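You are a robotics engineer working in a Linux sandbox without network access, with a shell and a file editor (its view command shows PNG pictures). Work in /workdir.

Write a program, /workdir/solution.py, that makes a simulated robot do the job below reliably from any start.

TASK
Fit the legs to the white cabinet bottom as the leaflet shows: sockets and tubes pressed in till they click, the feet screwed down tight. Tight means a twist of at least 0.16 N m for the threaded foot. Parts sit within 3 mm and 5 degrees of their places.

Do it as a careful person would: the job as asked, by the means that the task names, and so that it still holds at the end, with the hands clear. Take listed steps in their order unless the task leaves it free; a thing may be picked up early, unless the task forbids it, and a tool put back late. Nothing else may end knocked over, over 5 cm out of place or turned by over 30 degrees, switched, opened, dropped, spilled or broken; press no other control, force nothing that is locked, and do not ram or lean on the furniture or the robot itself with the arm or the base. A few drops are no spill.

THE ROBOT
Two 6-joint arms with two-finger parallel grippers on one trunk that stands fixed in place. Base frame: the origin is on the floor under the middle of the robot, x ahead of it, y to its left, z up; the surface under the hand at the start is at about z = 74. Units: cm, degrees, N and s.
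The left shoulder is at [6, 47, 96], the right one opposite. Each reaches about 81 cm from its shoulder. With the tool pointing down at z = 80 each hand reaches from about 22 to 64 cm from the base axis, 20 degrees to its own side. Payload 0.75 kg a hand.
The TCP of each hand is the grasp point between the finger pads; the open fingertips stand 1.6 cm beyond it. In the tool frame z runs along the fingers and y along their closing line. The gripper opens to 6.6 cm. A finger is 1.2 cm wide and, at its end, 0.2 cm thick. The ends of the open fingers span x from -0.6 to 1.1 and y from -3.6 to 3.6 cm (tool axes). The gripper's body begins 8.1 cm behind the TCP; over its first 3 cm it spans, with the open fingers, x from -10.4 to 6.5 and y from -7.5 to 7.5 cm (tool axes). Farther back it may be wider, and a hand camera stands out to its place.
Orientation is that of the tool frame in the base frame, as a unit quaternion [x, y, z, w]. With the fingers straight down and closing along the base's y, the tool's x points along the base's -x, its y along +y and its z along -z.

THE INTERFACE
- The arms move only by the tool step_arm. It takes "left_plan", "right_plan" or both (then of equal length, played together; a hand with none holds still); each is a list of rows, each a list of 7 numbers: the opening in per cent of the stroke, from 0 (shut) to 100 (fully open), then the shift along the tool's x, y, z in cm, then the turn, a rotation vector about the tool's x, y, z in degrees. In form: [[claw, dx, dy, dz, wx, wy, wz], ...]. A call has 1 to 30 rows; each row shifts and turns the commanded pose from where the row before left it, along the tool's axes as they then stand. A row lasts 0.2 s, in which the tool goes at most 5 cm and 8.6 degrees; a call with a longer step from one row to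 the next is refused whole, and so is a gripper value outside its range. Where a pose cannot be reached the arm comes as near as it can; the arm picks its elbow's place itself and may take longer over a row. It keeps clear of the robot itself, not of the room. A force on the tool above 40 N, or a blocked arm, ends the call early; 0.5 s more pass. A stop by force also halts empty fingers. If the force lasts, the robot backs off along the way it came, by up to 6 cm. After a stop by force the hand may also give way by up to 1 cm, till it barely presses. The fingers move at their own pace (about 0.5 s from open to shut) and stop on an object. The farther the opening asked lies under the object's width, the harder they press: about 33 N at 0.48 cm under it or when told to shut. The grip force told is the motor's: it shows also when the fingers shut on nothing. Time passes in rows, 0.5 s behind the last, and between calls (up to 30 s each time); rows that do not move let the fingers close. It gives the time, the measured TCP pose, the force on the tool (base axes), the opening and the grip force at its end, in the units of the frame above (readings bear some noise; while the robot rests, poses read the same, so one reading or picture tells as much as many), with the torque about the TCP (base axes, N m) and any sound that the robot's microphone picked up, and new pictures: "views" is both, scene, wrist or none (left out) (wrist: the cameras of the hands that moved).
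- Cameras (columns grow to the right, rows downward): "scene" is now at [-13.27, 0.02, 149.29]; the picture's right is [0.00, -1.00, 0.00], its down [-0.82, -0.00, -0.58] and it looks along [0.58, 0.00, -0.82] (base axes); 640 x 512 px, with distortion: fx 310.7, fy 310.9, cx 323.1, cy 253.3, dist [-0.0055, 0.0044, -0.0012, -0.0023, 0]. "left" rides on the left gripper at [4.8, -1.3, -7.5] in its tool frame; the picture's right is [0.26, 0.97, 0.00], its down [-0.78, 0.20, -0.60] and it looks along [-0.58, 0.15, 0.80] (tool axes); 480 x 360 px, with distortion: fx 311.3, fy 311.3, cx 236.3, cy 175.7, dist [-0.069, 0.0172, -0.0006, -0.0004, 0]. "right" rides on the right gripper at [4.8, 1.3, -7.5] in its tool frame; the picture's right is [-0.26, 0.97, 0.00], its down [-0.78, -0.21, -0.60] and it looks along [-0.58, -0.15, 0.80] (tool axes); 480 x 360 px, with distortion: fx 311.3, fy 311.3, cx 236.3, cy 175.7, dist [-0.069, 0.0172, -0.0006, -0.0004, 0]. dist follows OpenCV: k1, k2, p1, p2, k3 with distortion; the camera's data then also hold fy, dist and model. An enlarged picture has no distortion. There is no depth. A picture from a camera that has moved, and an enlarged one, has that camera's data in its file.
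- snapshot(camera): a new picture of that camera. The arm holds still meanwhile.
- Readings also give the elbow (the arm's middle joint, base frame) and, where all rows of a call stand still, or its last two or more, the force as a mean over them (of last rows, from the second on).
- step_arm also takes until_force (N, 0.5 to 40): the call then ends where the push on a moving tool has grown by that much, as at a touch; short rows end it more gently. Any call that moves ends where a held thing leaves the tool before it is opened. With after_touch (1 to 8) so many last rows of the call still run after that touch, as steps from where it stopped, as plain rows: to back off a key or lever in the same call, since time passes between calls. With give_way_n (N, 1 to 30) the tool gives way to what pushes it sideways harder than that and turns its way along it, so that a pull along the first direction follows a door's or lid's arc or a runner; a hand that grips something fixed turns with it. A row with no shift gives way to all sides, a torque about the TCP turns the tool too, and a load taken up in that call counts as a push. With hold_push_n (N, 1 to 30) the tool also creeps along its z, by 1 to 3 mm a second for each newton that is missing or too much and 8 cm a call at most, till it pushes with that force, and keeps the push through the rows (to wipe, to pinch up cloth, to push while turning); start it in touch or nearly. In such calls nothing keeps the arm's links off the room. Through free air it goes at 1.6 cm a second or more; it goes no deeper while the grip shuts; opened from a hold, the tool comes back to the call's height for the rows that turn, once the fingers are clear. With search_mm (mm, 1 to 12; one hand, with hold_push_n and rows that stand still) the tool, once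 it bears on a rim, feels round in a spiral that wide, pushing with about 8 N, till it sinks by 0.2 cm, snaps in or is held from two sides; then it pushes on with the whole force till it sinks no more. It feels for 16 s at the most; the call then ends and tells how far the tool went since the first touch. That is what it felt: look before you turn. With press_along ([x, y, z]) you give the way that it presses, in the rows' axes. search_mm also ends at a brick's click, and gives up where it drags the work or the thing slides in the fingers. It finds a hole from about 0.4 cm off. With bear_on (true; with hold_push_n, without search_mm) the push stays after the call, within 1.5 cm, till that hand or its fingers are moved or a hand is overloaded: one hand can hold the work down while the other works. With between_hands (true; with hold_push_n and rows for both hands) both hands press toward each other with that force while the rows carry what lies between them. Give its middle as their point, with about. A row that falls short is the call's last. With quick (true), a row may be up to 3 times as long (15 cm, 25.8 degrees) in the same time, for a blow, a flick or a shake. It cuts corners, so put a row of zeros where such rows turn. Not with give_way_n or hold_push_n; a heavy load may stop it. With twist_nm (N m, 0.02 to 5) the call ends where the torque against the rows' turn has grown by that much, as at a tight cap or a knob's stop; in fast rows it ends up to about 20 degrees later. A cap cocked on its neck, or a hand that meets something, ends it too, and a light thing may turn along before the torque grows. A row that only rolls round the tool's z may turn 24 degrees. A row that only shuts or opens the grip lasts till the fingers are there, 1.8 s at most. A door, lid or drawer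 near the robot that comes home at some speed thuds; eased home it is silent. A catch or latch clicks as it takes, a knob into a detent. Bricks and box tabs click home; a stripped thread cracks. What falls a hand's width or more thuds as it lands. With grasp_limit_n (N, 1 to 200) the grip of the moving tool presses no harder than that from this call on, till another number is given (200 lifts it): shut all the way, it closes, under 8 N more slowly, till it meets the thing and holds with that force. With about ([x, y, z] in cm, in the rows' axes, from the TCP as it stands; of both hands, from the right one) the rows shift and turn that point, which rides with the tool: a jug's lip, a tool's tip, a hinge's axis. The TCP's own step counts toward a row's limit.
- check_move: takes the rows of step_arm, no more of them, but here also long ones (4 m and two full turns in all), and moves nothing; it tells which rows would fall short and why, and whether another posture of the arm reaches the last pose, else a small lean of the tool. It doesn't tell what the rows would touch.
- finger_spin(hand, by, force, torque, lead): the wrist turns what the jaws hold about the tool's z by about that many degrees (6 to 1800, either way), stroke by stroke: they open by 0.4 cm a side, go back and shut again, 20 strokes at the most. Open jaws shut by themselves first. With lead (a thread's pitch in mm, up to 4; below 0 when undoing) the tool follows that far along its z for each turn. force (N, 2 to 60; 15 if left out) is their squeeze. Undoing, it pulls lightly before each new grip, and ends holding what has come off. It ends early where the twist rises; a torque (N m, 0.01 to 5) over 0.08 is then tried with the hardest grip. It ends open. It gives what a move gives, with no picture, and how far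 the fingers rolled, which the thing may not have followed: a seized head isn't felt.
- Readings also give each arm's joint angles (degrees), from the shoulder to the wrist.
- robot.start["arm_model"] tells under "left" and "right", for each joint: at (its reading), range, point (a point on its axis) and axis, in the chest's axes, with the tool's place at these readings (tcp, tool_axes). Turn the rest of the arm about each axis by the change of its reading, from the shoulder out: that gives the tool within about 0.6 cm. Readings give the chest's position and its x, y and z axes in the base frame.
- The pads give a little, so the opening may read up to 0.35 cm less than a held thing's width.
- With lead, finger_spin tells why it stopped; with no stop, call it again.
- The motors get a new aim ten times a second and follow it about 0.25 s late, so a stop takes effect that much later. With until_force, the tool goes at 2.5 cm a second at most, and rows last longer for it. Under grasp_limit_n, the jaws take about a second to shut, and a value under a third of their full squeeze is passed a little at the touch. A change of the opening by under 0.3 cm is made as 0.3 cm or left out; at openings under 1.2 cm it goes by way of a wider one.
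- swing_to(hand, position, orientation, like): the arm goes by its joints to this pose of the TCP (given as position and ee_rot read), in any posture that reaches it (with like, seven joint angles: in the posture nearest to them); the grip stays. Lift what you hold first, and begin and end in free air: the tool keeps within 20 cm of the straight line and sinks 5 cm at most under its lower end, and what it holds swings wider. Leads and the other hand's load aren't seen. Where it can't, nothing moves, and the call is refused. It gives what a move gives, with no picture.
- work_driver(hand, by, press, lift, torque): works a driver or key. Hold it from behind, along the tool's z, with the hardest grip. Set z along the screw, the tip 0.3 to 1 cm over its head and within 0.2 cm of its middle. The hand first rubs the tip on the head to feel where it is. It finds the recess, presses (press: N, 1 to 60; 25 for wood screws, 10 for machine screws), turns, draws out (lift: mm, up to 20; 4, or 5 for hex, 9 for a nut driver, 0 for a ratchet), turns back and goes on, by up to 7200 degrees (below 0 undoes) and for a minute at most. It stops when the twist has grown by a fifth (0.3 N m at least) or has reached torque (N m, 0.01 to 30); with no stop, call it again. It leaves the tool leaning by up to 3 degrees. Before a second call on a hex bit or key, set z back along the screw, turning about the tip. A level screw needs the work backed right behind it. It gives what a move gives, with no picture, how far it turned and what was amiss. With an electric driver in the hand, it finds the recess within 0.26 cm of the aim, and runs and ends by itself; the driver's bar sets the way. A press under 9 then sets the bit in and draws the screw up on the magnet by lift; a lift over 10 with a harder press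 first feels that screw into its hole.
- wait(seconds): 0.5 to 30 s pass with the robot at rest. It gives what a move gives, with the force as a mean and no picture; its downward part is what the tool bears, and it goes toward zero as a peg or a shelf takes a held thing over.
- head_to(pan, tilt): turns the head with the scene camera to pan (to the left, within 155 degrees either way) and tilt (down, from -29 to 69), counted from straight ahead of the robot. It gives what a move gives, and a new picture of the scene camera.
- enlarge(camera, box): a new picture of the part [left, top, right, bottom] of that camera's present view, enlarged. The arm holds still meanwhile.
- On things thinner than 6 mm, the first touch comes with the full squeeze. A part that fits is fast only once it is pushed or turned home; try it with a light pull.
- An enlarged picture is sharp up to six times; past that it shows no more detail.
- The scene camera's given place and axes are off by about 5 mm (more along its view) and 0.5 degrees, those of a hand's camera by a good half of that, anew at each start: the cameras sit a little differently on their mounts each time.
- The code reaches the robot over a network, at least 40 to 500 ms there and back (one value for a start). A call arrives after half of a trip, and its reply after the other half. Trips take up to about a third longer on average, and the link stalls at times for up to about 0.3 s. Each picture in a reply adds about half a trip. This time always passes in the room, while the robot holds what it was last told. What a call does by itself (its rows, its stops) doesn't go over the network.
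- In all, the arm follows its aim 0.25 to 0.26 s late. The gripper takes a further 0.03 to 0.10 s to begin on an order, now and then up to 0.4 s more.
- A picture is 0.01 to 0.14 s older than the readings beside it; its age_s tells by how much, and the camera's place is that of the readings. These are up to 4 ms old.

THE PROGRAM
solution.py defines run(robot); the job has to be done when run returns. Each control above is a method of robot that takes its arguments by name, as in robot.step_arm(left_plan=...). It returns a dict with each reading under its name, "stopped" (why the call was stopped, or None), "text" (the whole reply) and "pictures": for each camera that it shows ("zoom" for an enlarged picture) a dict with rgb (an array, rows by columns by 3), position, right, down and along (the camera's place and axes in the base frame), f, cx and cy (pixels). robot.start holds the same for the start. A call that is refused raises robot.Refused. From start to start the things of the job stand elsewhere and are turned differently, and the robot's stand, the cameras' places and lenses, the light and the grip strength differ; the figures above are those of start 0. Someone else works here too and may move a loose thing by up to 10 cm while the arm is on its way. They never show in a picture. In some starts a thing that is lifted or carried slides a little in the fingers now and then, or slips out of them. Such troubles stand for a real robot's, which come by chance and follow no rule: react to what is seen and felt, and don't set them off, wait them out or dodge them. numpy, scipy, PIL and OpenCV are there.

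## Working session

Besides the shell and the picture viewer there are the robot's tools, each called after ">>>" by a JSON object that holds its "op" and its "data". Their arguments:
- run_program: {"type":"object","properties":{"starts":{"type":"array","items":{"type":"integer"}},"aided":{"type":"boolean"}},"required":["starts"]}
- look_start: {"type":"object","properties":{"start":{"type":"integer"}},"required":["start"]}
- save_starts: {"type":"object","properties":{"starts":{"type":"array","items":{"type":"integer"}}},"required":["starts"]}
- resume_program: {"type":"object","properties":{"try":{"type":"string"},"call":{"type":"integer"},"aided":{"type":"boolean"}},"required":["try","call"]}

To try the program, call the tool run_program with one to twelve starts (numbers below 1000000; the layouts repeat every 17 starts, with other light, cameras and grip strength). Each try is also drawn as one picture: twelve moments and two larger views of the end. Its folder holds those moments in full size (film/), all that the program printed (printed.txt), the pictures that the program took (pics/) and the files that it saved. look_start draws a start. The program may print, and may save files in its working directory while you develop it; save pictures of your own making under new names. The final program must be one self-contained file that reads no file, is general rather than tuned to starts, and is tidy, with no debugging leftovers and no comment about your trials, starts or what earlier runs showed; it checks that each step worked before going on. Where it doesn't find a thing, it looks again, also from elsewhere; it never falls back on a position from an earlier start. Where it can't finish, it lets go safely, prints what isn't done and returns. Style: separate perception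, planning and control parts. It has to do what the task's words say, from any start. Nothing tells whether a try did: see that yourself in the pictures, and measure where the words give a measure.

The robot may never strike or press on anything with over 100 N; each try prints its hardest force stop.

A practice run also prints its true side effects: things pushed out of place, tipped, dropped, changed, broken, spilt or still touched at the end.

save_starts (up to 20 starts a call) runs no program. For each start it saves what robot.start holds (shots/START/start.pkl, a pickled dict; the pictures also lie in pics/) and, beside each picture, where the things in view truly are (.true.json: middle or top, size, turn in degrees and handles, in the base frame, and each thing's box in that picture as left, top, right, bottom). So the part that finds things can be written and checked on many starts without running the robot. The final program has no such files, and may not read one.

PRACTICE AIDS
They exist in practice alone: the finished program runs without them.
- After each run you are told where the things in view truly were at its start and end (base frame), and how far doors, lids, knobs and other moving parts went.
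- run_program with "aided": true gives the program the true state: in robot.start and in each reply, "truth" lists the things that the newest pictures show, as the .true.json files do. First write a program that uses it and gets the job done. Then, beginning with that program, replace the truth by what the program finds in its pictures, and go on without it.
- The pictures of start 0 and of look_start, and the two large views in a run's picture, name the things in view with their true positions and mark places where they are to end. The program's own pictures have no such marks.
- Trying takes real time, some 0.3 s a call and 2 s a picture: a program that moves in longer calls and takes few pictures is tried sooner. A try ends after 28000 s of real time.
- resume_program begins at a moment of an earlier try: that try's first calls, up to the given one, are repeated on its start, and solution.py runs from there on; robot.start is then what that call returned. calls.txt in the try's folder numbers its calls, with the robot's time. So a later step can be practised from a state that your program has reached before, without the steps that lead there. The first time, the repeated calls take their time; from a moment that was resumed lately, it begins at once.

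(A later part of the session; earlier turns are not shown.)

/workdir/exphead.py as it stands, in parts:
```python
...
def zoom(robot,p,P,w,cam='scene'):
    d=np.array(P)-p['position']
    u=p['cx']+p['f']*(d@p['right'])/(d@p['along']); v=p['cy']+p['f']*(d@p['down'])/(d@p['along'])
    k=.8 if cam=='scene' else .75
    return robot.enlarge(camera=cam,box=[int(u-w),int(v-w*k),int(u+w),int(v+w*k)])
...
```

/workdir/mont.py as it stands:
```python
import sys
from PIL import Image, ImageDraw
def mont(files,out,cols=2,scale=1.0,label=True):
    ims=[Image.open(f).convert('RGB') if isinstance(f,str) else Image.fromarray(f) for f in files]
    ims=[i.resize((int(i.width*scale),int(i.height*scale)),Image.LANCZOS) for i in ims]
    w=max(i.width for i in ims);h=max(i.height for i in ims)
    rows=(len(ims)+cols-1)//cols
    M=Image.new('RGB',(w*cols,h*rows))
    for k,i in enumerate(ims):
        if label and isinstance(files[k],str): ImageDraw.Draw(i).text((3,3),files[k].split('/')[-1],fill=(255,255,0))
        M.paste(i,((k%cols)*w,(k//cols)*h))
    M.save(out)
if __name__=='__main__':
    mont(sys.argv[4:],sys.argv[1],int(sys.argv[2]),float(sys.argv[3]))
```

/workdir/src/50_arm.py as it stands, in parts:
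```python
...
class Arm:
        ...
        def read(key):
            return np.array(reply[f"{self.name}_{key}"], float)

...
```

>>> {"op": "run_program", "data": {"starts": [17,18,19,20,21,22,23,24,25,26,27,28], "aided": true}}

```text
start 17: the program ran to its end; ended at 9 s after 6 calls; force stops 0; side effects: none; picture: runs/016_start17/film.png
truly, at the start (base frame, cm): drilled cabinet bottom middle [51.0, 0.0, 74.9], turned -90.0 degrees; leg socket middle [50.4, 44.3, 76.6], turned -75.0 degrees; leg socket middle [50.5, 25.9, 77.4], turned -90.0 degrees; leg socket middle [63.3, 44.5, 76.0], turned -16.0 degrees; leg socket middle [49.6, 17.8, 75.8], turned 26.0 degrees; leg tube middle [59.5, 35.5, 78.9], turned -90.0 degrees; leg tube middle [59.4, -24.9, 78.9], turned -88.0 degrees; leg tube middle [59.5, 26.5, 78.9], turned -90.0 degrees; leg tube middle [51.9, -16.0, 75.8], turned 93.0 degrees; threaded foot middle [50.4, -24.6, 76.6], turned -88.0 degrees; threaded foot middle [46.9, -42.9, 75.5], turned 140.0 degrees; threaded foot middle [41.9, -24.8, 76.6], turned -88.0 degrees; threaded foot middle [55.4, -42.3, 75.5], turned 112.0 degrees; foot board middle [51.1, -29.6, 75.3], turned -88.0 degrees; socket board middle [51.0, 31.0, 75.3], turned -90.0 degrees
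truly, at the end (base frame, cm): drilled cabinet bottom middle [51.0, 0.0, 74.9], turned -90.0 degrees; leg socket middle [50.4, 44.3, 76.6], turned -75.0 degrees; leg socket middle [50.5, 25.9, 77.4], turned -90.0 degrees; leg socket middle [63.3, 44.5, 76.0], turned -16.0 degrees; leg socket middle [49.6, 17.8, 75.8], turned 26.0 degrees; leg tube middle [59.5, 35.5, 78.9], turned -90.0 degrees; leg tube middle [59.4, -24.9, 78.9], turned -88.0 degrees; leg tube middle [59.5, 26.5, 78.9], turned -90.0 degrees; leg tube middle [51.9, -16.0, 75.8], turned 93.0 degrees; threaded foot middle [50.4, -24.6, 76.6], turned -88.0 degrees; threaded foot middle [46.9, -42.9, 75.5], turned 140.0 degrees; threaded foot middle [41.9, -24.8, 76.6], turned -88.0 degrees; threaded foot middle [55.4, -42.3, 75.5], turned 112.0 degrees
[-24.26 -15.91 109.9   -0.27  86.09   0.38] None
[-24.28 -15.95 109.8   -0.3   86.07   0.31] None
real 10.874650478363037

start 18: the program ran to its end; ended at 10 s after 6 calls; force stops 0; side effects: none; picture: runs/016_start18/film.png
truly, at the start (base frame, cm): drilled cabinet bottom middle [46.0, -5.0, 74.9], turned -90.0 degrees; leg socket middle [40.8, 32.0, 77.4], turned -93.0 degrees; leg socket middle [52.5, 40.9, 75.8], turned 130.0 degrees; leg socket middle [32.4, 32.5, 77.4], turned -93.0 degrees; leg socket middle [31.8, 22.3, 77.4], turned -93.0 degrees; leg tube middle [54.9, 13.3, 75.8], turned -13.0 degrees; leg tube middle [62.8, -23.7, 75.8], turned 48.0 degrees; leg tube middle [36.4, 14.2, 75.8], turned -72.0 degrees; leg tube middle [46.3, -22.8, 75.8], turned 116.0 degrees; threaded foot middle [45.5, -30.9, 76.6], turned -90.0 degrees; threaded foot middle [56.5, -49.0, 75.5], turned -88.0 degrees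; threaded foot middle [37.0, -30.9, 76.6], turned -90.0 degrees; threaded foot middle [37.7, -48.9, 75.8], turned -9.0 degrees; foot board middle [46.0, -36.0, 75.3], turned -90.0 degrees; socket board middle [41.1, 26.9, 75.3], turned -93.0 degrees; leaflet middle [76.5, 6.0, 87.3], turned -79.0 degrees
truly, at the end (base frame, cm): drilled cabinet bottom middle [46.0, -5.0, 74.9], turned -90.0 degrees; leg socket middle [40.8, 32.0, 77.4], turned -93.0 degrees; leg socket middle [52.5, 40.9, 75.8], turned 130.0 degrees; leg socket middle [32.4, 32.5, 77.4], turned -93.0 degrees; leg socket middle [31.8, 22.3, 77.4], turned -93.0 degrees; leg tube middle [54.9, 13.3, 75.8], turned -13.0 degrees; leg tube middle [62.8, -23.7, 75.8], turned 48.0 degrees; leg tube middle [36.4, 14.2, 75.8], turned -72.0 degrees; leg tube middle [46.3, -22.8, 75.8], turned 116.0 degrees; threaded foot middle [45.5, -30.9, 76.6], turned -90.0 degrees; threaded foot middle [56.5, -49.0, 75.5], turned -88.0 degrees; threaded foot middle [37.0, -30.9, 76.6], turned -90.0 degrees; threaded foot middle [37.7, -48.9, 75.8], turned -9.0 degrees; foot board middle [46.0, -36.0, 75.3], turned -90.0 degrees; socket board middle [41.1, 26.9, 75.3], turned -93.0 degrees
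[-24.08 -15.37 109.16  -0.49  86.49   0.62] None
[-24.49 -15.47 109.73  -0.07  86.16   0.42] None
real 11.981751918792725

start 19: the program ran to its end; ended at 8 s after 6 calls; force stops 0; side effects: none; picture: runs/016_start19/film.png
truly, at the start (base frame, cm): drilled cabinet bottom middle [51.0, 10.0, 74.9], turned -90.0 degrees; leg socket middle [56.5, 55.9, 75.8], turned 65.0 degrees; leg socket middle [50.5, 35.9, 77.4], turned -90.0 degrees; leg socket middle [42.0, 46.1, 77.4], turned -90.0 degrees; leg socket middle [44.6, 54.2, 76.0], turned 6.0 degrees; leg tube middle [59.5, 45.5, 78.9], turned -90.0 degrees; leg tube middle [48.6, -8.1, 75.8], turned 0.0 degrees; leg tube middle [63.3, 28.2, 75.8], turned -14.0 degrees; leg tube middle [59.5, -25.5, 78.9], turned -90.0 degrees; threaded foot middle [51.9, -33.6, 75.5], turned 89.0 degrees; threaded foot middle [58.6, -34.3, 75.5], turned 173.0 degrees; threaded foot middle [60.0, -9.0, 75.8], turned -122.0 degrees; threaded foot middle [42.0, -26.1, 76.6], turned -90.0 degrees; foot board middle [51.0, -21.0, 75.3], turned -90.0 degrees; socket board middle [51.0, 41.0, 75.3], turned -90.0 degrees
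truly, at the end (base frame, cm): drilled cabinet bottom middle [51.0, 10.0, 74.9], turned -90.0 degrees; leg socket middle [56.5, 55.9, 75.8], turned 65.0 degrees; leg socket middle [50.5, 35.9, 77.4], turned -90.0 degrees; leg socket middle [42.0, 46.1, 77.4], turned -90.0 degrees; leg socket middle [44.6, 54.2, 76.0], turned 6.0 degrees; leg tube middle [59.5, 45.5, 78.9], turned -90.0 degrees; leg tube middle [48.6, -8.1, 75.8], turned 0.0 degrees; leg tube middle [63.3, 28.2, 75.8], turned -14.0 degrees; leg tube middle [59.5, -25.5, 78.9], turned -90.0 degrees; threaded foot middle [51.9, -33.6, 75.5], turned 89.0 degrees; threaded foot middle [58.6, -34.3, 75.5], turned 173.0 degrees; threaded foot middle [60.0, -9.0, 75.8], turned -122.0 degrees; threaded foot middle [42.0, -26.1, 76.6], turned -90.0 degrees; socket board middle [51.0, 41.0, 75.3], turned -90.0 degrees
[-24.42 -15.82 109.59  -0.39  86.4    0.24] None
[-24.53 -15.78 109.77  -0.38  86.     0.14] None
real 10.021985054016113

start 20: the program ran to its end; ended at 8 s after 6 calls; force stops 0; side effects: none; picture: runs/016_start20/film.png
truly, at the start (base frame, cm): drilled cabinet bottom middle [43.7, 1.6, 74.9], turned 1.0 degrees; leg socket middle [59.8, 22.9, 75.8], turned 23.0 degrees; leg socket middle [50.4, 21.7, 75.8], turned -162.0 degrees; leg socket middle [51.9, 51.1, 75.8], turned -78.0 degrees; leg socket middle [35.6, 21.5, 75.8], turned 45.0 degrees; leg tube middle [55.6, 41.0, 78.9], turned -88.0 degrees; leg tube middle [56.0, -22.6, 78.9], turned -91.0 degrees; leg tube middle [58.6, 48.3, 75.8], turned -104.0 degrees; leg tube middle [54.9, -39.3, 75.8], turned 177.0 degrees; threaded foot middle [47.0, -21.9, 76.6], turned -91.0 degrees; threaded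 foot middle [33.0, -40.0, 75.8], turned 163.0 degrees; threaded foot middle [41.5, -14.0, 75.8], turned -91.0 degrees; threaded foot middle [42.5, -39.0, 75.8], turned -84.0 degrees; foot board middle [47.4, -27.0, 75.3], turned -91.0 degrees; socket board middle [47.3, 36.2, 75.3], turned -88.0 degrees
truly, at the end (base frame, cm): drilled cabinet bottom middle [43.7, 1.6, 74.9], turned 1.0 degrees; leg socket middle [59.8, 22.9, 75.8], turned 23.0 degrees; leg socket middle [50.4, 21.7, 75.8], turned -162.0 degrees; leg socket middle [51.9, 51.1, 75.8], turned -78.0 degrees; leg socket middle [35.6, 21.5, 75.8], turned 45.0 degrees; leg tube middle [55.6, 41.0, 78.9], turned -88.0 degrees; leg tube middle [56.0, -22.6, 78.9], turned -91.0 degrees; leg tube middle [58.6, 48.3, 75.8], turned -104.0 degrees; leg tube middle [54.9, -39.3, 75.8], turned 177.0 degrees; threaded foot middle [47.0, -21.9, 76.6], turned -91.0 degrees; threaded foot middle [33.0, -40.0, 75.8], turned 163.0 degrees; threaded foot middle [41.5, -14.0, 75.8], turned -91.0 degrees; threaded foot middle [42.5, -39.0, 75.8], turned -84.0 degrees; socket board middle [47.3, 36.2, 75.3], turned -88.0 degrees
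[-24.52 -16.33 110.61  -0.39  85.91   0.42] None
[-24.87 -15.17 109.27  -0.42  86.2   -0.07] None
real 9.515712261199951

start 21: the program ran to its end; ended at 9 s after 6 calls; force stops 0; side effects: none; picture: runs/016_start21/film.png
truly, at the start (base frame, cm): drilled cabinet bottom middle [45.9, -4.6, 74.9], turned -88.0 degrees; leg socket middle [40.8, 33.6, 77.4], turned -92.0 degrees; leg socket middle [52.6, 14.6, 75.8], turned -153.0 degrees; leg socket middle [32.3, 33.9, 77.4], turned -92.0 degrees; leg socket middle [36.6, 15.2, 75.8], turned -1.0 degrees; leg tube middle [62.9, 43.7, 75.9], turned -153.0 degrees; leg tube middle [51.1, -23.3, 75.9], turned 76.0 degrees; leg tube middle [50.3, 42.0, 75.8], turned 49.0 degrees; leg tube middle [41.1, -23.0, 75.9], turned 90.0 degrees; threaded foot middle [38.8, -49.7, 75.8], turned 147.0 degrees; threaded foot middle [42.4, -41.4, 76.6], turned -89.0 degrees; threaded foot middle [33.2, -23.4, 75.8], turned 155.0 degrees; threaded foot middle [49.8, -49.4, 75.8], turned -148.0 degrees; foot board middle [42.9, -36.3, 75.3], turned -89.0 degrees; socket board middle [41.1, 28.4, 75.3], turned -92.0 degrees
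truly, at the end (base frame, cm): drilled cabinet bottom middle [45.9, -4.6, 74.9], turned -88.0 degrees; leg socket middle [40.8, 33.6, 77.4], turned -92.0 degrees; leg socket middle [52.6, 14.6, 75.8], turned -153.0 degrees; leg socket middle [32.3, 33.9, 77.4], turned -92.0 degrees; leg socket middle [36.6, 15.2, 75.8], turned -1.0 degrees; leg tube middle [62.9, 43.7, 75.9], turned -153.0 degrees; leg tube middle [51.1, -23.3, 75.9], turned 76.0 degrees; leg tube middle [50.3, 42.0, 75.8], turned 49.0 degrees; leg tube middle [41.1, -23.0, 75.9], turned 90.0 degrees; threaded foot middle [38.8, -49.7, 75.8], turned 147.0 degrees; threaded foot middle [42.4, -41.4, 76.6], turned -89.0 degrees; threaded foot middle [33.2, -23.4, 75.8], turned 155.0 degrees; threaded foot middle [49.8, -49.4, 75.8], turned -148.0 degrees; foot board middle [42.9, -36.3, 75.3], turned -89.0 degrees; socket board middle [41.1, 28.4, 75.3], turned -92.0 degrees
[-23.92 -16.5  110.34  -0.51  85.99   0.91] None
[-24.11 -16.1  110.55  -0.29  85.69   0.5 ] None
real 10.493489027023315

start 22: the program ran to its end; ended at 10 s after 6 calls; force stops 0; side effects: none; picture: runs/016_start22/film.png
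truly, at the start (base frame, cm): drilled cabinet bottom middle [56.0, 0.0, 74.9], turned -90.0 degrees; leg socket middle [56.1, 45.7, 75.8], turned -49.0 degrees; leg socket middle [60.4, 17.9, 75.8], turned -2.0 degrees; leg socket middle [45.7, 45.6, 75.8], turned 124.0 degrees; leg socket middle [41.1, 19.3, 75.8], turned 122.0 degrees; leg tube middle [64.1, 44.7, 75.8], turned 166.0 degrees; leg tube middle [54.3, -17.9, 75.8], turned -179.0 degrees; leg tube middle [64.5, 26.5, 78.9], turned -90.0 degrees; leg tube middle [63.7, -34.6, 78.9], turned -90.0 degrees; threaded foot middle [61.2, -43.0, 75.8], turned 2.0 degrees; threaded foot middle [45.1, -42.9, 75.5], turned -18.0 degrees; threaded foot middle [46.2, -25.0, 76.6], turned -90.0 degrees; threaded foot middle [53.2, -44.4, 75.5], turned 85.0 degrees; foot board middle [55.2, -30.1, 75.3], turned -90.0 degrees; socket board middle [56.0, 31.0, 75.3], turned -90.0 degrees
truly, at the end (base frame, cm): drilled cabinet bottom middle [56.0, 0.0, 74.9], turned -90.0 degrees; leg socket middle [56.1, 45.7, 75.8], turned -49.0 degrees; leg socket middle [60.4, 17.9, 75.8], turned -2.0 degrees; leg socket middle [45.7, 45.6, 75.8], turned 124.0 degrees; leg socket middle [41.1, 19.3, 75.8], turned 122.0 degrees; leg tube middle [64.1, 44.7, 75.8], turned 166.0 degrees; leg tube middle [54.3, -17.9, 75.8], turned -179.0 degrees; leg tube middle [64.5, 26.5, 78.9], turned -90.0 degrees; leg tube middle [63.7, -34.6, 78.9], turned -90.0 degrees; threaded foot middle [61.2, -43.0, 75.8], turned 2.0 degrees; threaded foot middle [45.1, -42.9, 75.5], turned -18.0 degrees; threaded foot middle [46.2, -25.0, 76.6], turned -90.0 degrees; threaded foot middle [53.2, -44.4, 75.5], turned 85.0 degrees
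[-24.53 -16.02 110.26  -0.31  85.79   0.14] None
[-24.33 -15.8  110.03  -0.29  85.82   0.5 ] None
real 11.005186796188354

start 23: the program ran to its end; ended at 8 s after 6 calls; force stops 0; side effects: none; picture: runs/016_start23/film.png
truly, at the start (base frame, cm): drilled cabinet bottom middle [54.4, -9.8, 74.9], turned -4.0 degrees; leg socket middle [58.6, 41.9, 76.3], turned 1.0 degrees; leg socket middle [60.6, 12.3, 75.8], turned 4.0 degrees; leg socket middle [44.4, 38.8, 75.8], turned 1.0 degrees; leg socket middle [67.7, 11.4, 75.8], turned 137.0 degrees; leg tube middle [46.2, 13.3, 75.9], turned -70.0 degrees; leg tube middle [59.8, -48.9, 75.8], turned -9.0 degrees; leg tube middle [64.5, 21.5, 78.9], turned -90.0 degrees; leg tube middle [64.5, -40.5, 78.9], turned -90.0 degrees; threaded foot middle [55.5, -30.9, 76.6], turned -90.0 degrees; threaded foot middle [55.5, -41.1, 76.6], turned -90.0 degrees; threaded foot middle [43.0, -48.6, 75.5], turned 65.0 degrees; threaded foot middle [47.0, -41.1, 76.6], turned -90.0 degrees; foot board middle [56.0, -36.0, 75.3], turned -90.0 degrees
truly, at the end (base frame, cm): drilled cabinet bottom middle [54.4, -9.8, 74.9], turned -4.0 degrees; leg socket middle [58.6, 41.9, 76.3], turned 1.0 degrees; leg socket middle [60.6, 12.3, 75.8], turned 4.0 degrees; leg socket middle [44.4, 38.8, 75.8], turned 1.0 degrees; leg socket middle [67.7, 11.4, 75.8], turned 137.0 degrees; leg tube middle [46.2, 13.3, 75.9], turned -70.0 degrees; leg tube middle [59.8, -48.9, 75.8], turned -9.0 degrees; leg tube middle [64.5, 21.5, 78.9], turned -90.0 degrees; leg tube middle [64.5, -40.5, 78.9], turned -90.0 degrees; threaded foot middle [55.5, -30.9, 76.6], turned -90.0 degrees; threaded foot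 middle [55.5, -41.1, 76.6], turned -90.0 degrees; threaded foot middle [43.0, -48.6, 75.5], turned 65.0 degrees; threaded foot middle [47.0, -41.1, 76.6], turned -90.0 degrees; foot board middle [56.0, -36.0, 75.3], turned -90.0 degrees
[-24.99 -15.42 109.58   0.2   86.27   0.13] None
[-24.49 -15.76 110.23  -0.07  85.78   0.21] None
real 8.142813682556152

start 24: the program ran to its end; ended at 7 s after 6 calls; force stops 0; side effects: none; picture: runs/016_start24/film.png
truly, at the start (base frame, cm): drilled cabinet bottom middle [46.0, -10.0, 74.9], turned -90.0 degrees; leg socket middle [51.0, 35.3, 75.8], turned 153.0 degrees; leg socket middle [45.5, 15.9, 77.4], turned -90.0 degrees; leg socket middle [36.5, 34.7, 75.8], turned -23.0 degrees; leg socket middle [34.3, 7.3, 76.0], turned 12.0 degrees; leg tube middle [47.7, 8.0, 75.8], turned 170.0 degrees; leg tube middle [49.8, -28.3, 75.8], turned -166.0 degrees; leg tube middle [54.5, 16.5, 78.9], turned -90.0 degrees; leg tube middle [48.0, -53.6, 75.8], turned -2.0 degrees; threaded foot middle [36.0, -54.7, 75.5], turned -144.0 degrees; threaded foot middle [59.6, -28.2, 75.8], turned -120.0 degrees; threaded foot middle [37.0, -35.9, 76.6], turned -90.0 degrees; threaded foot middle [61.9, -49.6, 75.8], turned 9.0 degrees; foot board middle [46.0, -41.0, 75.3], turned -90.0 degrees; socket board middle [46.0, 21.0, 75.3], turned -90.0 degrees
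truly, at the end (base frame, cm): drilled cabinet bottom middle [46.0, -10.0, 74.9], turned -90.0 degrees; leg socket middle [51.0, 35.3, 75.8], turned 153.0 degrees; leg socket middle [45.5, 15.9, 77.4], turned -90.0 degrees; leg socket middle [36.5, 34.7, 75.8], turned -23.0 degrees; leg socket middle [34.3, 7.3, 76.0], turned 12.0 degrees; leg tube middle [47.7, 8.0, 75.8], turned 170.0 degrees; leg tube middle [49.8, -28.3, 75.8], turned -166.0 degrees; leg tube middle [54.5, 16.5, 78.9], turned -90.0 degrees; leg tube middle [48.0, -53.6, 75.8], turned -2.0 degrees; threaded foot middle [36.0, -54.7, 75.5], turned -144.0 degrees; threaded foot middle [59.6, -28.2, 75.8], turned -120.0 degrees; threaded foot middle [37.0, -35.9, 76.6], turned -90.0 degrees; threaded foot middle [61.9, -49.6, 75.8], turned 9.0 degrees; foot board middle [46.0, -41.0, 75.3], turned -90.0 degrees
[-25.3  -15.73 109.92   0.03  86.21  -0.56] None
[-24.38 -15.63 110.    -0.2   85.99   0.48] None
real 7.488040924072266

start 25: the program ran to its end; ended at 9 s after 6 calls; force stops 0; side effects: none; picture: runs/016_start25/film.png
truly, at the start (base frame, cm): drilled cabinet bottom middle [46.0, 0.0, 74.9], turned -90.0 degrees; leg socket middle [58.5, 45.7, 75.8], turned 153.0 degrees; leg socket middle [45.0, 27.3, 77.4], turned -92.0 degrees; leg socket middle [36.9, 37.8, 77.4], turned -92.0 degrees; leg socket middle [36.5, 27.6, 77.4], turned -92.0 degrees; leg tube middle [50.0, 44.4, 75.8], turned -86.0 degrees; leg tube middle [31.3, -43.2, 75.8], turned 135.0 degrees; leg tube middle [52.8, 17.4, 75.8], turned -17.0 degrees; leg tube middle [54.5, -35.5, 78.9], turned -90.0 degrees; threaded foot middle [59.2, -17.8, 75.8], turned 165.0 degrees;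 threaded foot middle [56.8, -45.0, 75.5], turned -55.0 degrees; threaded foot middle [38.4, -19.2, 75.9], turned -115.0 degrees; threaded foot middle [37.0, -36.1, 76.6], turned -90.0 degrees; foot board middle [46.0, -31.0, 75.3], turned -90.0 degrees; socket board middle [45.7, 32.4, 75.3], turned -92.0 degrees
truly, at the end (base frame, cm): drilled cabinet bottom middle [46.0, 0.0, 74.9], turned -90.0 degrees; leg socket middle [58.5, 45.7, 75.8], turned 153.0 degrees; leg socket middle [45.0, 27.3, 77.4], turned -92.0 degrees; leg socket middle [36.9, 37.8, 77.4], turned -92.0 degrees; leg socket middle [36.5, 27.6, 77.4], turned -92.0 degrees; leg tube middle [50.0, 44.4, 75.8], turned -86.0 degrees; leg tube middle [31.3, -43.2, 75.8], turned 135.0 degrees; leg tube middle [52.8, 17.4, 75.8], turned -17.0 degrees; leg tube middle [54.5, -35.5, 78.9], turned -90.0 degrees; threaded foot middle [59.2, -17.8, 75.8], turned 165.0 degrees; threaded foot middle [56.8, -45.0, 75.5], turned -55.0 degrees; threaded foot middle [38.4, -19.2, 75.9], turned -115.0 degrees; threaded foot middle [37.0, -36.1, 76.6], turned -90.0 degrees; socket board middle [45.7, 32.4, 75.3], turned -92.0 degrees; foot board middle [46.0, -31.0, 75.3], turned -90.0 degrees
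[-24.19 -16.07 109.57  -0.58  86.47   0.52] None
[-24.7  -15.89 109.96  -0.32  85.97  -0.09] None
real 10.374972105026245

start 26: the program ran to its end; ended at 9 s after 6 calls; force stops 0; side effects: none; picture: runs/016_start26/film.png
truly, at the start (base frame, cm): drilled cabinet bottom middle [46.0, -10.0, 74.9], turned -90.0 degrees; leg socket middle [34.9, 34.9, 76.0], turned 178.0 degrees; leg socket middle [45.5, 15.9, 77.4], turned -90.0 degrees; leg socket middle [46.0, 35.0, 75.8], turned 79.0 degrees; leg socket middle [33.8, 11.6, 77.4], turned -44.0 degrees; leg tube middle [54.5, 25.5, 78.9], turned -90.0 degrees; leg tube middle [54.5, -36.5, 78.9], turned -90.0 degrees; leg tube middle [56.1, 8.1, 75.8], turned -17.0 degrees; leg tube middle [51.4, -54.0, 75.8], turned -2.0 degrees; threaded foot middle [53.3, -27.6, 75.8], turned -168.0 degrees; threaded foot middle [34.1, -54.1, 75.8], turned -103.0 degrees; threaded foot middle [40.3, -53.2, 75.8], turned -166.0 degrees; threaded foot middle [38.1, -28.4, 75.8], turned 72.0 degrees; foot board middle [46.0, -41.0, 75.3], turned -90.0 degrees; socket board middle [46.0, 21.0, 75.3], turned -90.0 degrees
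truly, at the end (base frame, cm): drilled cabinet bottom middle [46.0, -10.0, 74.9], turned -90.0 degrees; leg socket middle [34.9, 34.9, 76.0], turned 178.0 degrees; leg socket middle [45.5, 15.9, 77.4], turned -90.0 degrees; leg socket middle [46.0, 35.0, 75.8], turned 79.0 degrees; leg socket middle [33.8, 11.6, 77.4], turned -44.0 degrees; leg tube middle [54.5, 25.5, 78.9], turned -90.0 degrees; leg tube middle [54.5, -36.5, 78.9], turned -90.0 degrees; leg tube middle [56.1, 8.1, 75.8], turned -17.0 degrees; leg tube middle [51.4, -54.0, 75.8], turned -2.0 degrees; threaded foot middle [53.3, -27.6, 75.8], turned -168.0 degrees; threaded foot middle [34.1, -54.1, 75.8], turned -103.0 degrees; threaded foot middle [40.3, -53.2, 75.8], turned -166.0 degrees; threaded foot middle [38.1, -28.4, 75.8], turned 72.0 degrees; foot board middle [46.0, -41.0, 75.3], turned -90.0 degrees
[-24.49 -15.88 109.59  -0.51  86.18   0.22] None
[-24.31 -15.75 110.22  -0.38  85.85   0.45] None
real 10.368012428283691

start 27: the program ran to its end; ended at 9 s after 6 calls; force stops 0; side effects: none; picture: runs/016_start27/film.png
truly, at the start (base frame, cm): drilled cabinet bottom middle [51.3, 5.6, 74.9], turned 15.0 degrees; leg socket middle [59.2, 49.4, 75.8], turned -173.0 degrees; leg socket middle [49.7, 31.1, 77.4], turned -88.0 degrees; leg socket middle [37.8, 44.2, 77.4], turned 53.0 degrees; leg socket middle [41.2, 30.8, 77.4], turned -88.0 degrees; leg tube middle [50.8, 48.6, 75.8], turned -82.0 degrees; leg tube middle [61.8, -15.0, 75.9], turned 82.0 degrees; leg tube middle [61.9, 24.5, 75.8], turned -76.0 degrees; leg tube middle [44.3, -13.0, 75.8], turned 10.0 degrees; threaded foot middle [44.1, -39.9, 75.5], turned -179.0 degrees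; threaded foot middle [50.4, -40.1, 75.8], turned 102.0 degrees; threaded foot middle [36.7, -38.3, 75.8], turned 180.0 degrees; threaded foot middle [42.9, -32.1, 76.6], turned -93.0 degrees; foot board middle [52.1, -27.5, 75.3], turned -93.0 degrees; socket board middle [50.0, 36.3, 75.3], turned -88.0 degrees
truly, at the end (base frame, cm): drilled cabinet bottom middle [51.3, 5.6, 74.9], turned 15.0 degrees; leg socket middle [59.2, 49.4, 75.8], turned -173.0 degrees; leg socket middle [49.7, 31.1, 77.4], turned -88.0 degrees; leg socket middle [37.8, 44.2, 77.4], turned 53.0 degrees; leg socket middle [41.2, 30.8, 77.4], turned -88.0 degrees; leg tube middle [50.8, 48.6, 75.8], turned -82.0 degrees; leg tube middle [61.8, -15.0, 75.9], turned 82.0 degrees; leg tube middle [61.9, 24.5, 75.8], turned -76.0 degrees; leg tube middle [44.3, -13.0, 75.8], turned 10.0 degrees; threaded foot middle [44.1, -39.9, 75.5], turned -179.0 degrees; threaded foot middle [50.4, -40.1, 75.8], turned 102.0 degrees; threaded foot middle [36.7, -38.3, 75.8], turned 180.0 degrees; threaded foot middle [42.9, -32.1, 76.6], turned -93.0 degrees; socket board middle [50.0, 36.3, 75.3], turned -88.0 degrees
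[-24.46 -15.07 109.65  -0.3   86.06   0.12] None
[-24.68 -14.99 108.91  -0.5   86.41  -0.19] None
real 9.525807619094849

start 28: the program ran to its end; ended at 9 s after 6 calls; force stops 0; side effects: none; picture: runs/016_start28/film.png
truly, at the start (base frame, cm): drilled cabinet bottom middle [46.0, 0.0, 74.9], turned -90.0 degrees; leg socket middle [43.9, 37.2, 77.4], turned -88.0 degrees; leg socket middle [44.2, 17.5, 75.8], turned 90.0 degrees; leg socket middle [50.5, 46.1, 75.8], turned 3.0 degrees; leg socket middle [31.6, 19.0, 75.8], turned -11.0 degrees; leg tube middle [52.9, 36.8, 78.9], turned -88.0 degrees; leg tube middle [48.2, -43.9, 75.8], turned 178.0 degrees; leg tube middle [53.1, 27.8, 78.9], turned -88.0 degrees; leg tube middle [58.4, -43.5, 75.8], turned 170.0 degrees; threaded foot middle [52.3, -18.3, 75.8], turned -40.0 degrees; threaded foot middle [45.5, -36.1, 76.6], turned -90.0 degrees; threaded foot middle [41.6, -18.2, 75.8], turned 16.0 degrees; threaded foot middle [35.6, -43.8, 75.5], turned -150.0 degrees; foot board middle [46.0, -31.0, 75.3], turned -90.0 degrees; socket board middle [44.5, 32.1, 75.3], turned -88.0 degrees
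truly, at the end (base frame, cm): drilled cabinet bottom middle [46.0, 0.0, 74.9], turned -90.0 degrees; leg socket middle [43.9, 37.2, 77.4], turned -88.0 degrees; leg socket middle [44.2, 17.5, 75.8], turned 90.0 degrees; leg socket middle [50.5, 46.1, 75.8], turned 3.0 degrees; leg socket middle [31.6, 19.0, 75.8], turned -11.0 degrees; leg tube middle [52.9, 36.8, 78.9], turned -88.0 degrees; leg tube middle [48.2, -43.9, 75.8], turned 178.0 degrees; leg tube middle [53.1, 27.8, 78.9], turned -88.0 degrees; leg tube middle [58.4, -43.5, 75.8], turned 170.0 degrees; threaded foot middle [52.3, -18.3, 75.8], turned -40.0 degrees; threaded foot middle [45.5, -36.1, 76.6], turned -90.0 degrees; threaded foot middle [41.6, -18.2, 75.8], turned 16.0 degrees; threaded foot middle [35.6, -43.8, 75.5], turned -150.0 degrees; socket board middle [44.5, 32.1, 75.3], turned -88.0 degrees; foot board middle [46.0, -31.0, 75.3], turned -90.0 degrees
[-24.16 -16.19 110.2   -0.56  85.99   0.53] None
[-24.76 -15.7  109.96  -0.39  86.04  -0.11] None
real 11.535086870193481
```

>>> {"op": "run_program", "data": {"starts": [29,30,31,32,33], "aided": true}}

```text
start 29: the program ran to its end; ended at 10 s after 6 calls; force stops 0; side effects: none; picture: runs/017_start29/film.png
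truly, at the start (base frame, cm): drilled cabinet bottom middle [50.0, -10.1, 74.9], turned -91.0 degrees; leg socket middle [61.2, 34.4, 76.6], turned -78.0 degrees; leg socket middle [60.8, 8.0, 75.8], turned 180.0 degrees; leg socket middle [49.7, 35.0, 75.8], turned -169.0 degrees; leg socket middle [35.6, 25.4, 75.8], turned 89.0 degrees; leg tube middle [50.9, 7.9, 75.8], turned -6.0 degrees; leg tube middle [57.9, -55.3, 75.8], turned -177.0 degrees; leg tube middle [59.5, 16.5, 78.9], turned -90.0 degrees; leg tube middle [64.4, -52.9, 75.8], turned -155.0 degrees; threaded foot middle [50.5, -35.9, 76.6], turned -90.0 degrees; threaded foot middle [67.0, -44.8, 75.8], turned -97.0 degrees; threaded foot middle [44.1, -54.6, 75.5], turned -97.0 degrees; threaded foot middle [51.9, -28.0, 75.8], turned -106.0 degrees; foot board middle [51.0, -41.0, 75.3], turned -90.0 degrees; socket board middle [51.0, 21.0, 75.3], turned -90.0 degrees
truly, at the end (base frame, cm): drilled cabinet bottom middle [50.0, -10.1, 74.9], turned -91.0 degrees; leg socket middle [61.2, 34.4, 76.6], turned -78.0 degrees; leg socket middle [60.8, 8.0, 75.8], turned 180.0 degrees; leg socket middle [49.7, 35.0, 75.8], turned -169.0 degrees; leg socket middle [35.6, 25.4, 75.8], turned 89.0 degrees; leg tube middle [50.9, 7.9, 75.8], turned -6.0 degrees; leg tube middle [57.9, -55.3, 75.8], turned -177.0 degrees; leg tube middle [59.5, 16.5, 78.9], turned -90.0 degrees; leg tube middle [64.4, -52.9, 75.8], turned -155.0 degrees; threaded foot middle [50.5, -35.9, 76.6], turned -90.0 degrees; threaded foot middle [67.0, -44.8, 75.8], turned -97.0 degrees; threaded foot middle [44.1, -54.6, 75.5], turned -97.0 degrees; threaded foot middle [51.9, -28.0, 75.8], turned -106.0 degrees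; foot board middle [51.0, -41.0, 75.3], turned -90.0 degrees
[-24.39 -15.61 109.22  -0.58  86.41   0.11] None
[-24.66 -15.91 110.06  -0.31  86.     0.19] None
real 11.44257140159607

start 30: the program ran to its end; ended at 9 s after 6 calls; force stops 0; side effects: none; picture: runs/017_start30/film.png
truly, at the start (base frame, cm): drilled cabinet bottom middle [45.4, 11.1, 74.9], turned -91.0 degrees; leg socket middle [37.5, 56.3, 75.8], turned -145.0 degrees; leg socket middle [49.4, 28.0, 77.0], turned 131.0 degrees; leg socket middle [33.6, 28.5, 76.0], turned -163.0 degrees; leg socket middle [36.9, 37.2, 77.4], turned -91.0 degrees; leg tube middle [54.5, 46.5, 78.9], turned -91.0 degrees; leg tube middle [52.6, -15.6, 78.9], turned -86.0 degrees; leg tube middle [59.4, 30.1, 75.8], turned -146.0 degrees; leg tube middle [53.3, -24.5, 78.9], turned -86.0 degrees; threaded foot middle [40.5, -34.3, 75.5], turned 147.0 degrees; threaded foot middle [44.4, -25.8, 76.6], turned -86.0 degrees; threaded foot middle [35.1, -16.3, 76.6], turned -86.0 degrees; threaded foot middle [46.2, -8.6, 75.8], turned 164.0 degrees; foot board middle [44.5, -20.7, 75.3], turned -86.0 degrees; socket board middle [45.9, 42.1, 75.3], turned -91.0 degrees
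truly, at the end (base frame, cm): drilled cabinet bottom middle [45.4, 11.1, 74.9], turned -91.0 degrees; leg socket middle [37.5, 56.3, 75.8], turned -145.0 degrees; leg socket middle [49.4, 28.0, 77.0], turned 131.0 degrees; leg socket middle [33.6, 28.5, 76.0], turned -163.0 degrees; leg socket middle [36.9, 37.2, 77.4], turned -91.0 degrees; leg tube middle [54.5, 46.5, 78.9], turned -91.0 degrees; leg tube middle [52.6, -15.6, 78.9], turned -86.0 degrees; leg tube middle [59.4, 30.1, 75.8], turned -146.0 degrees; leg tube middle [53.3, -24.5, 78.9], turned -86.0 degrees; threaded foot middle [40.5, -34.3, 75.5], turned 147.0 degrees; threaded foot middle [44.4, -25.8, 76.6], turned -86.0 degrees; threaded foot middle [35.1, -16.3, 76.6], turned -86.0 degrees; threaded foot middle [46.2, -8.6, 75.8], turned 164.0 degrees; socket board middle [45.9, 42.1, 75.3], turned -91.0 degrees
[-24.46 -15.73 109.7   -0.29  86.11   0.33] None
[-24.3  -15.89 109.86  -0.27  86.01   0.63] None
real 10.091165542602539

start 31: the program ran to its end; ended at 9 s after 6 calls; force stops 0; side effects: none; picture: runs/017_start31/film.png
truly, at the start (base frame, cm): drilled cabinet bottom middle [46.0, -5.0, 74.9], turned -90.0 degrees; leg socket middle [45.5, 31.1, 77.4], turned -90.0 degrees; leg socket middle [55.5, 12.3, 75.8], turned 162.0 degrees; leg socket middle [30.7, 37.0, 75.8], turned -103.0 degrees; leg socket middle [30.7, 13.4, 75.8], turned -75.0 degrees; leg tube middle [55.5, 38.9, 75.8], turned -14.0 degrees; leg tube middle [36.5, -23.5, 75.8], turned 174.0 degrees; leg tube middle [45.3, 12.8, 75.8], turned 176.0 degrees; leg tube middle [54.5, -40.5, 78.9], turned -90.0 degrees; threaded foot middle [47.3, -23.3, 75.8], turned -156.0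 degrees; threaded foot middle [35.2, -49.1, 75.5], turned -90.0 degrees; threaded foot middle [46.7, -48.5, 75.5], turned -56.0 degrees; threaded foot middle [58.1, -48.7, 75.8], turned -134.0 degrees; foot board middle [46.0, -36.0, 75.3], turned -90.0 degrees; socket board middle [46.0, 26.0, 75.3], turned -90.0 degrees
truly, at the end (base frame, cm): drilled cabinet bottom middle [46.0, -5.0, 74.9], turned -90.0 degrees; leg socket middle [45.5, 31.1, 77.4], turned -90.0 degrees; leg socket middle [55.5, 12.3, 75.8], turned 162.0 degrees; leg socket middle [30.7, 37.0, 75.8], turned -103.0 degrees; leg socket middle [30.7, 13.4, 75.8], turned -75.0 degrees; leg tube middle [55.5, 38.9, 75.8], turned -14.0 degrees; leg tube middle [36.5, -23.5, 75.8], turned 174.0 degrees; leg tube middle [45.3, 12.8, 75.8], turned 176.0 degrees; leg tube middle [54.5, -40.5, 78.9], turned -90.0 degrees; threaded foot middle [47.3, -23.3, 75.8], turned -156.0 degrees; threaded foot middle [35.2, -49.1, 75.5], turned -90.0 degrees; threaded foot middle [46.7, -48.5, 75.5], turned -56.0 degrees; threaded foot middle [58.1, -48.7, 75.8], turned -134.0 degrees; foot board middle [46.0, -36.0, 75.3], turned -90.0 degrees
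[-24.43 -15.92 109.79  -0.5   86.08   0.2 ] None
[-23.9  -15.64 109.82  -0.39  86.18   1.03] None
real 10.901243448257446

start 32: the program ran to its end; ended at 8 s after 6 calls; force stops 0; side effects: none; picture: runs/017_start32/film.png
truly, at the start (base frame, cm): drilled cabinet bottom middle [51.0, -10.0, 74.9], turned -90.0 degrees; leg socket middle [49.0, 35.0, 75.8], turned -157.0 degrees; leg socket middle [50.5, 15.9, 77.4], turned -90.0 degrees; leg socket middle [36.7, 33.8, 75.8], turned 29.0 degrees; leg socket middle [43.9, 6.0, 76.3], turned 1.0 degrees; leg tube middle [60.9, 33.9, 75.8], turned -6.0 degrees; leg tube middle [64.0, -28.7, 75.8], turned 81.0 degrees; leg tube middle [57.5, 8.0, 75.8], turned -68.0 degrees; leg tube middle [59.5, -45.5, 78.9], turned -90.0 degrees; threaded foot middle [56.6, -54.2, 75.5], turned 2.0 degrees; threaded foot middle [50.5, -46.1, 76.6], turned -90.0 degrees; threaded foot middle [51.4, -29.0, 75.8], turned -143.0 degrees; threaded foot middle [35.7, -48.4, 75.8], turned -106.0 degrees; foot board middle [51.0, -41.0, 75.3], turned -90.0 degrees; socket board middle [51.0, 21.0, 75.3], turned -90.0 degrees
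truly, at the end (base frame, cm): drilled cabinet bottom middle [51.0, -10.0, 74.9], turned -90.0 degrees; leg socket middle [49.0, 35.0, 75.8], turned -157.0 degrees; leg socket middle [50.5, 15.9, 77.4], turned -90.0 degrees; leg socket middle [36.7, 33.8, 75.8], turned 29.0 degrees; leg socket middle [43.9, 6.0, 76.3], turned 1.0 degrees; leg tube middle [60.9, 33.9, 75.8], turned -6.0 degrees; leg tube middle [64.0, -28.7, 75.8], turned 81.0 degrees; leg tube middle [57.5, 8.0, 75.8], turned -68.0 degrees; leg tube middle [59.5, -45.5, 78.9], turned -90.0 degrees; threaded foot middle [56.6, -54.2, 75.5], turned 2.0 degrees; threaded foot middle [50.5, -46.1, 76.6], turned -90.0 degrees; threaded foot middle [51.4, -29.0, 75.8], turned -143.0 degrees; threaded foot middle [35.7, -48.4, 75.8], turned -106.0 degrees; foot board middle [51.0, -41.0, 75.3], turned -90.0 degrees
[-24.19 -15.93 109.85  -0.47  86.03   0.41] None
[-24.43 -15.66 109.84  -0.11  86.08   0.45] None
real 10.245855569839478

start 33: the program ran to its end; ended at 8 s after 6 calls; force stops 0; side effects: none; picture: runs/017_start33/film.png
truly, at the start (base frame, cm): drilled cabinet bottom middle [50.5, 5.3, 74.9], turned 177.0 degrees; leg socket middle [57.6, 48.2, 76.0], turned -166.0 degrees; leg socket middle [47.5, 27.6, 77.4], turned -76.0 degrees; leg socket middle [31.5, 43.4, 75.8], turned -87.0 degrees; leg socket middle [61.3, 22.5, 75.8], turned -149.0 degrees; leg tube middle [54.0, 39.0, 78.9], turned -76.0 degrees; leg tube middle [44.5, -11.8, 75.8], turned 78.0 degrees; leg tube middle [42.2, 44.8, 75.8], turned -4.0 degrees; leg tube middle [57.0, -29.0, 78.9], turned -91.0 degrees; threaded foot middle [48.4, -37.0, 75.5], turned 20.0 degrees; threaded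 foot middle [57.6, -19.6, 76.6], turned -152.0 degrees; threaded foot middle [39.7, -19.0, 76.6], turned -91.0 degrees; threaded foot middle [40.9, -37.2, 75.8], turned 136.0 degrees; foot board middle [48.6, -24.3, 75.3], turned -91.0 degrees; socket board middle [46.8, 32.6, 75.3], turned -76.0 degrees
truly, at the end (base frame, cm): drilled cabinet bottom middle [50.5, 5.3, 74.9], turned 177.0 degrees; leg socket middle [57.6, 48.2, 76.0], turned -166.0 degrees; leg socket middle [47.5, 27.6, 77.4], turned -76.0 degrees; leg socket middle [31.5, 43.4, 75.8], turned -87.0 degrees; leg socket middle [61.3, 22.5, 75.8], turned -149.0 degrees; leg tube middle [54.0, 39.0, 78.9], turned -76.0 degrees; leg tube middle [44.5, -11.8, 75.8], turned 78.0 degrees; leg tube middle [42.2, 44.8, 75.8], turned -4.0 degrees; leg tube middle [57.0, -29.0, 78.9], turned -91.0 degrees; threaded foot middle [48.4, -37.0, 75.5], turned 20.0 degrees; threaded foot middle [57.6, -19.6, 76.6], turned -152.0 degrees; threaded foot middle [39.7, -19.0, 76.6], turned -91.0 degrees; threaded foot middle [40.9, -37.2, 75.8], turned 136.0 degrees; socket board middle [46.8, 32.6, 75.3], turned -76.0 degrees
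[-24.26 -15.49 109.44  -0.36  86.21   0.43] None
[-24.79 -16.05 110.1   -0.21  86.16   0.13] None
real 9.208590030670166
```

```bash
cd /workdir && cat > /tmp/m.py <<'EOF'
from dev import *
runs={int(r.split('start')[1]):r for r in glob.glob('runs/01[67]_start*')}
ims=[]
for n in (18,21,29,32):
    z=sorted(glob.glob(runs[n]+'/pics/*zoom.png'))
    if n==18:
        for f in z: print(open(f.replace('png','json')).read())
    ims.append(np.hstack([cv2.imread(f)[...,::-1] for f in z]))
mont(ims,'v/a.png',1,.8)
EOF
PYTHONPATH=. python3 /tmp/m.py
```

```text
Traceback (most recent call last):
  File "/tmp/m.py", line 1, in <module>
    from dev import *
  File "/workdir/dev.py", line 2, in <module>
    for _f in sorted(glob.glob('/workdir/src/[0-9]*.py')): exec(compile(open(_f).read(),_f,'exec'))
                                                           ~~~~^^^^^^^^^^^^^^^^^^^^^^^^^^^^^^^^^^^^
  File "/workdir/src/00_base.py", line 4, in <module>
    import cv2
ModuleNotFoundError: No module named 'cv2'
```

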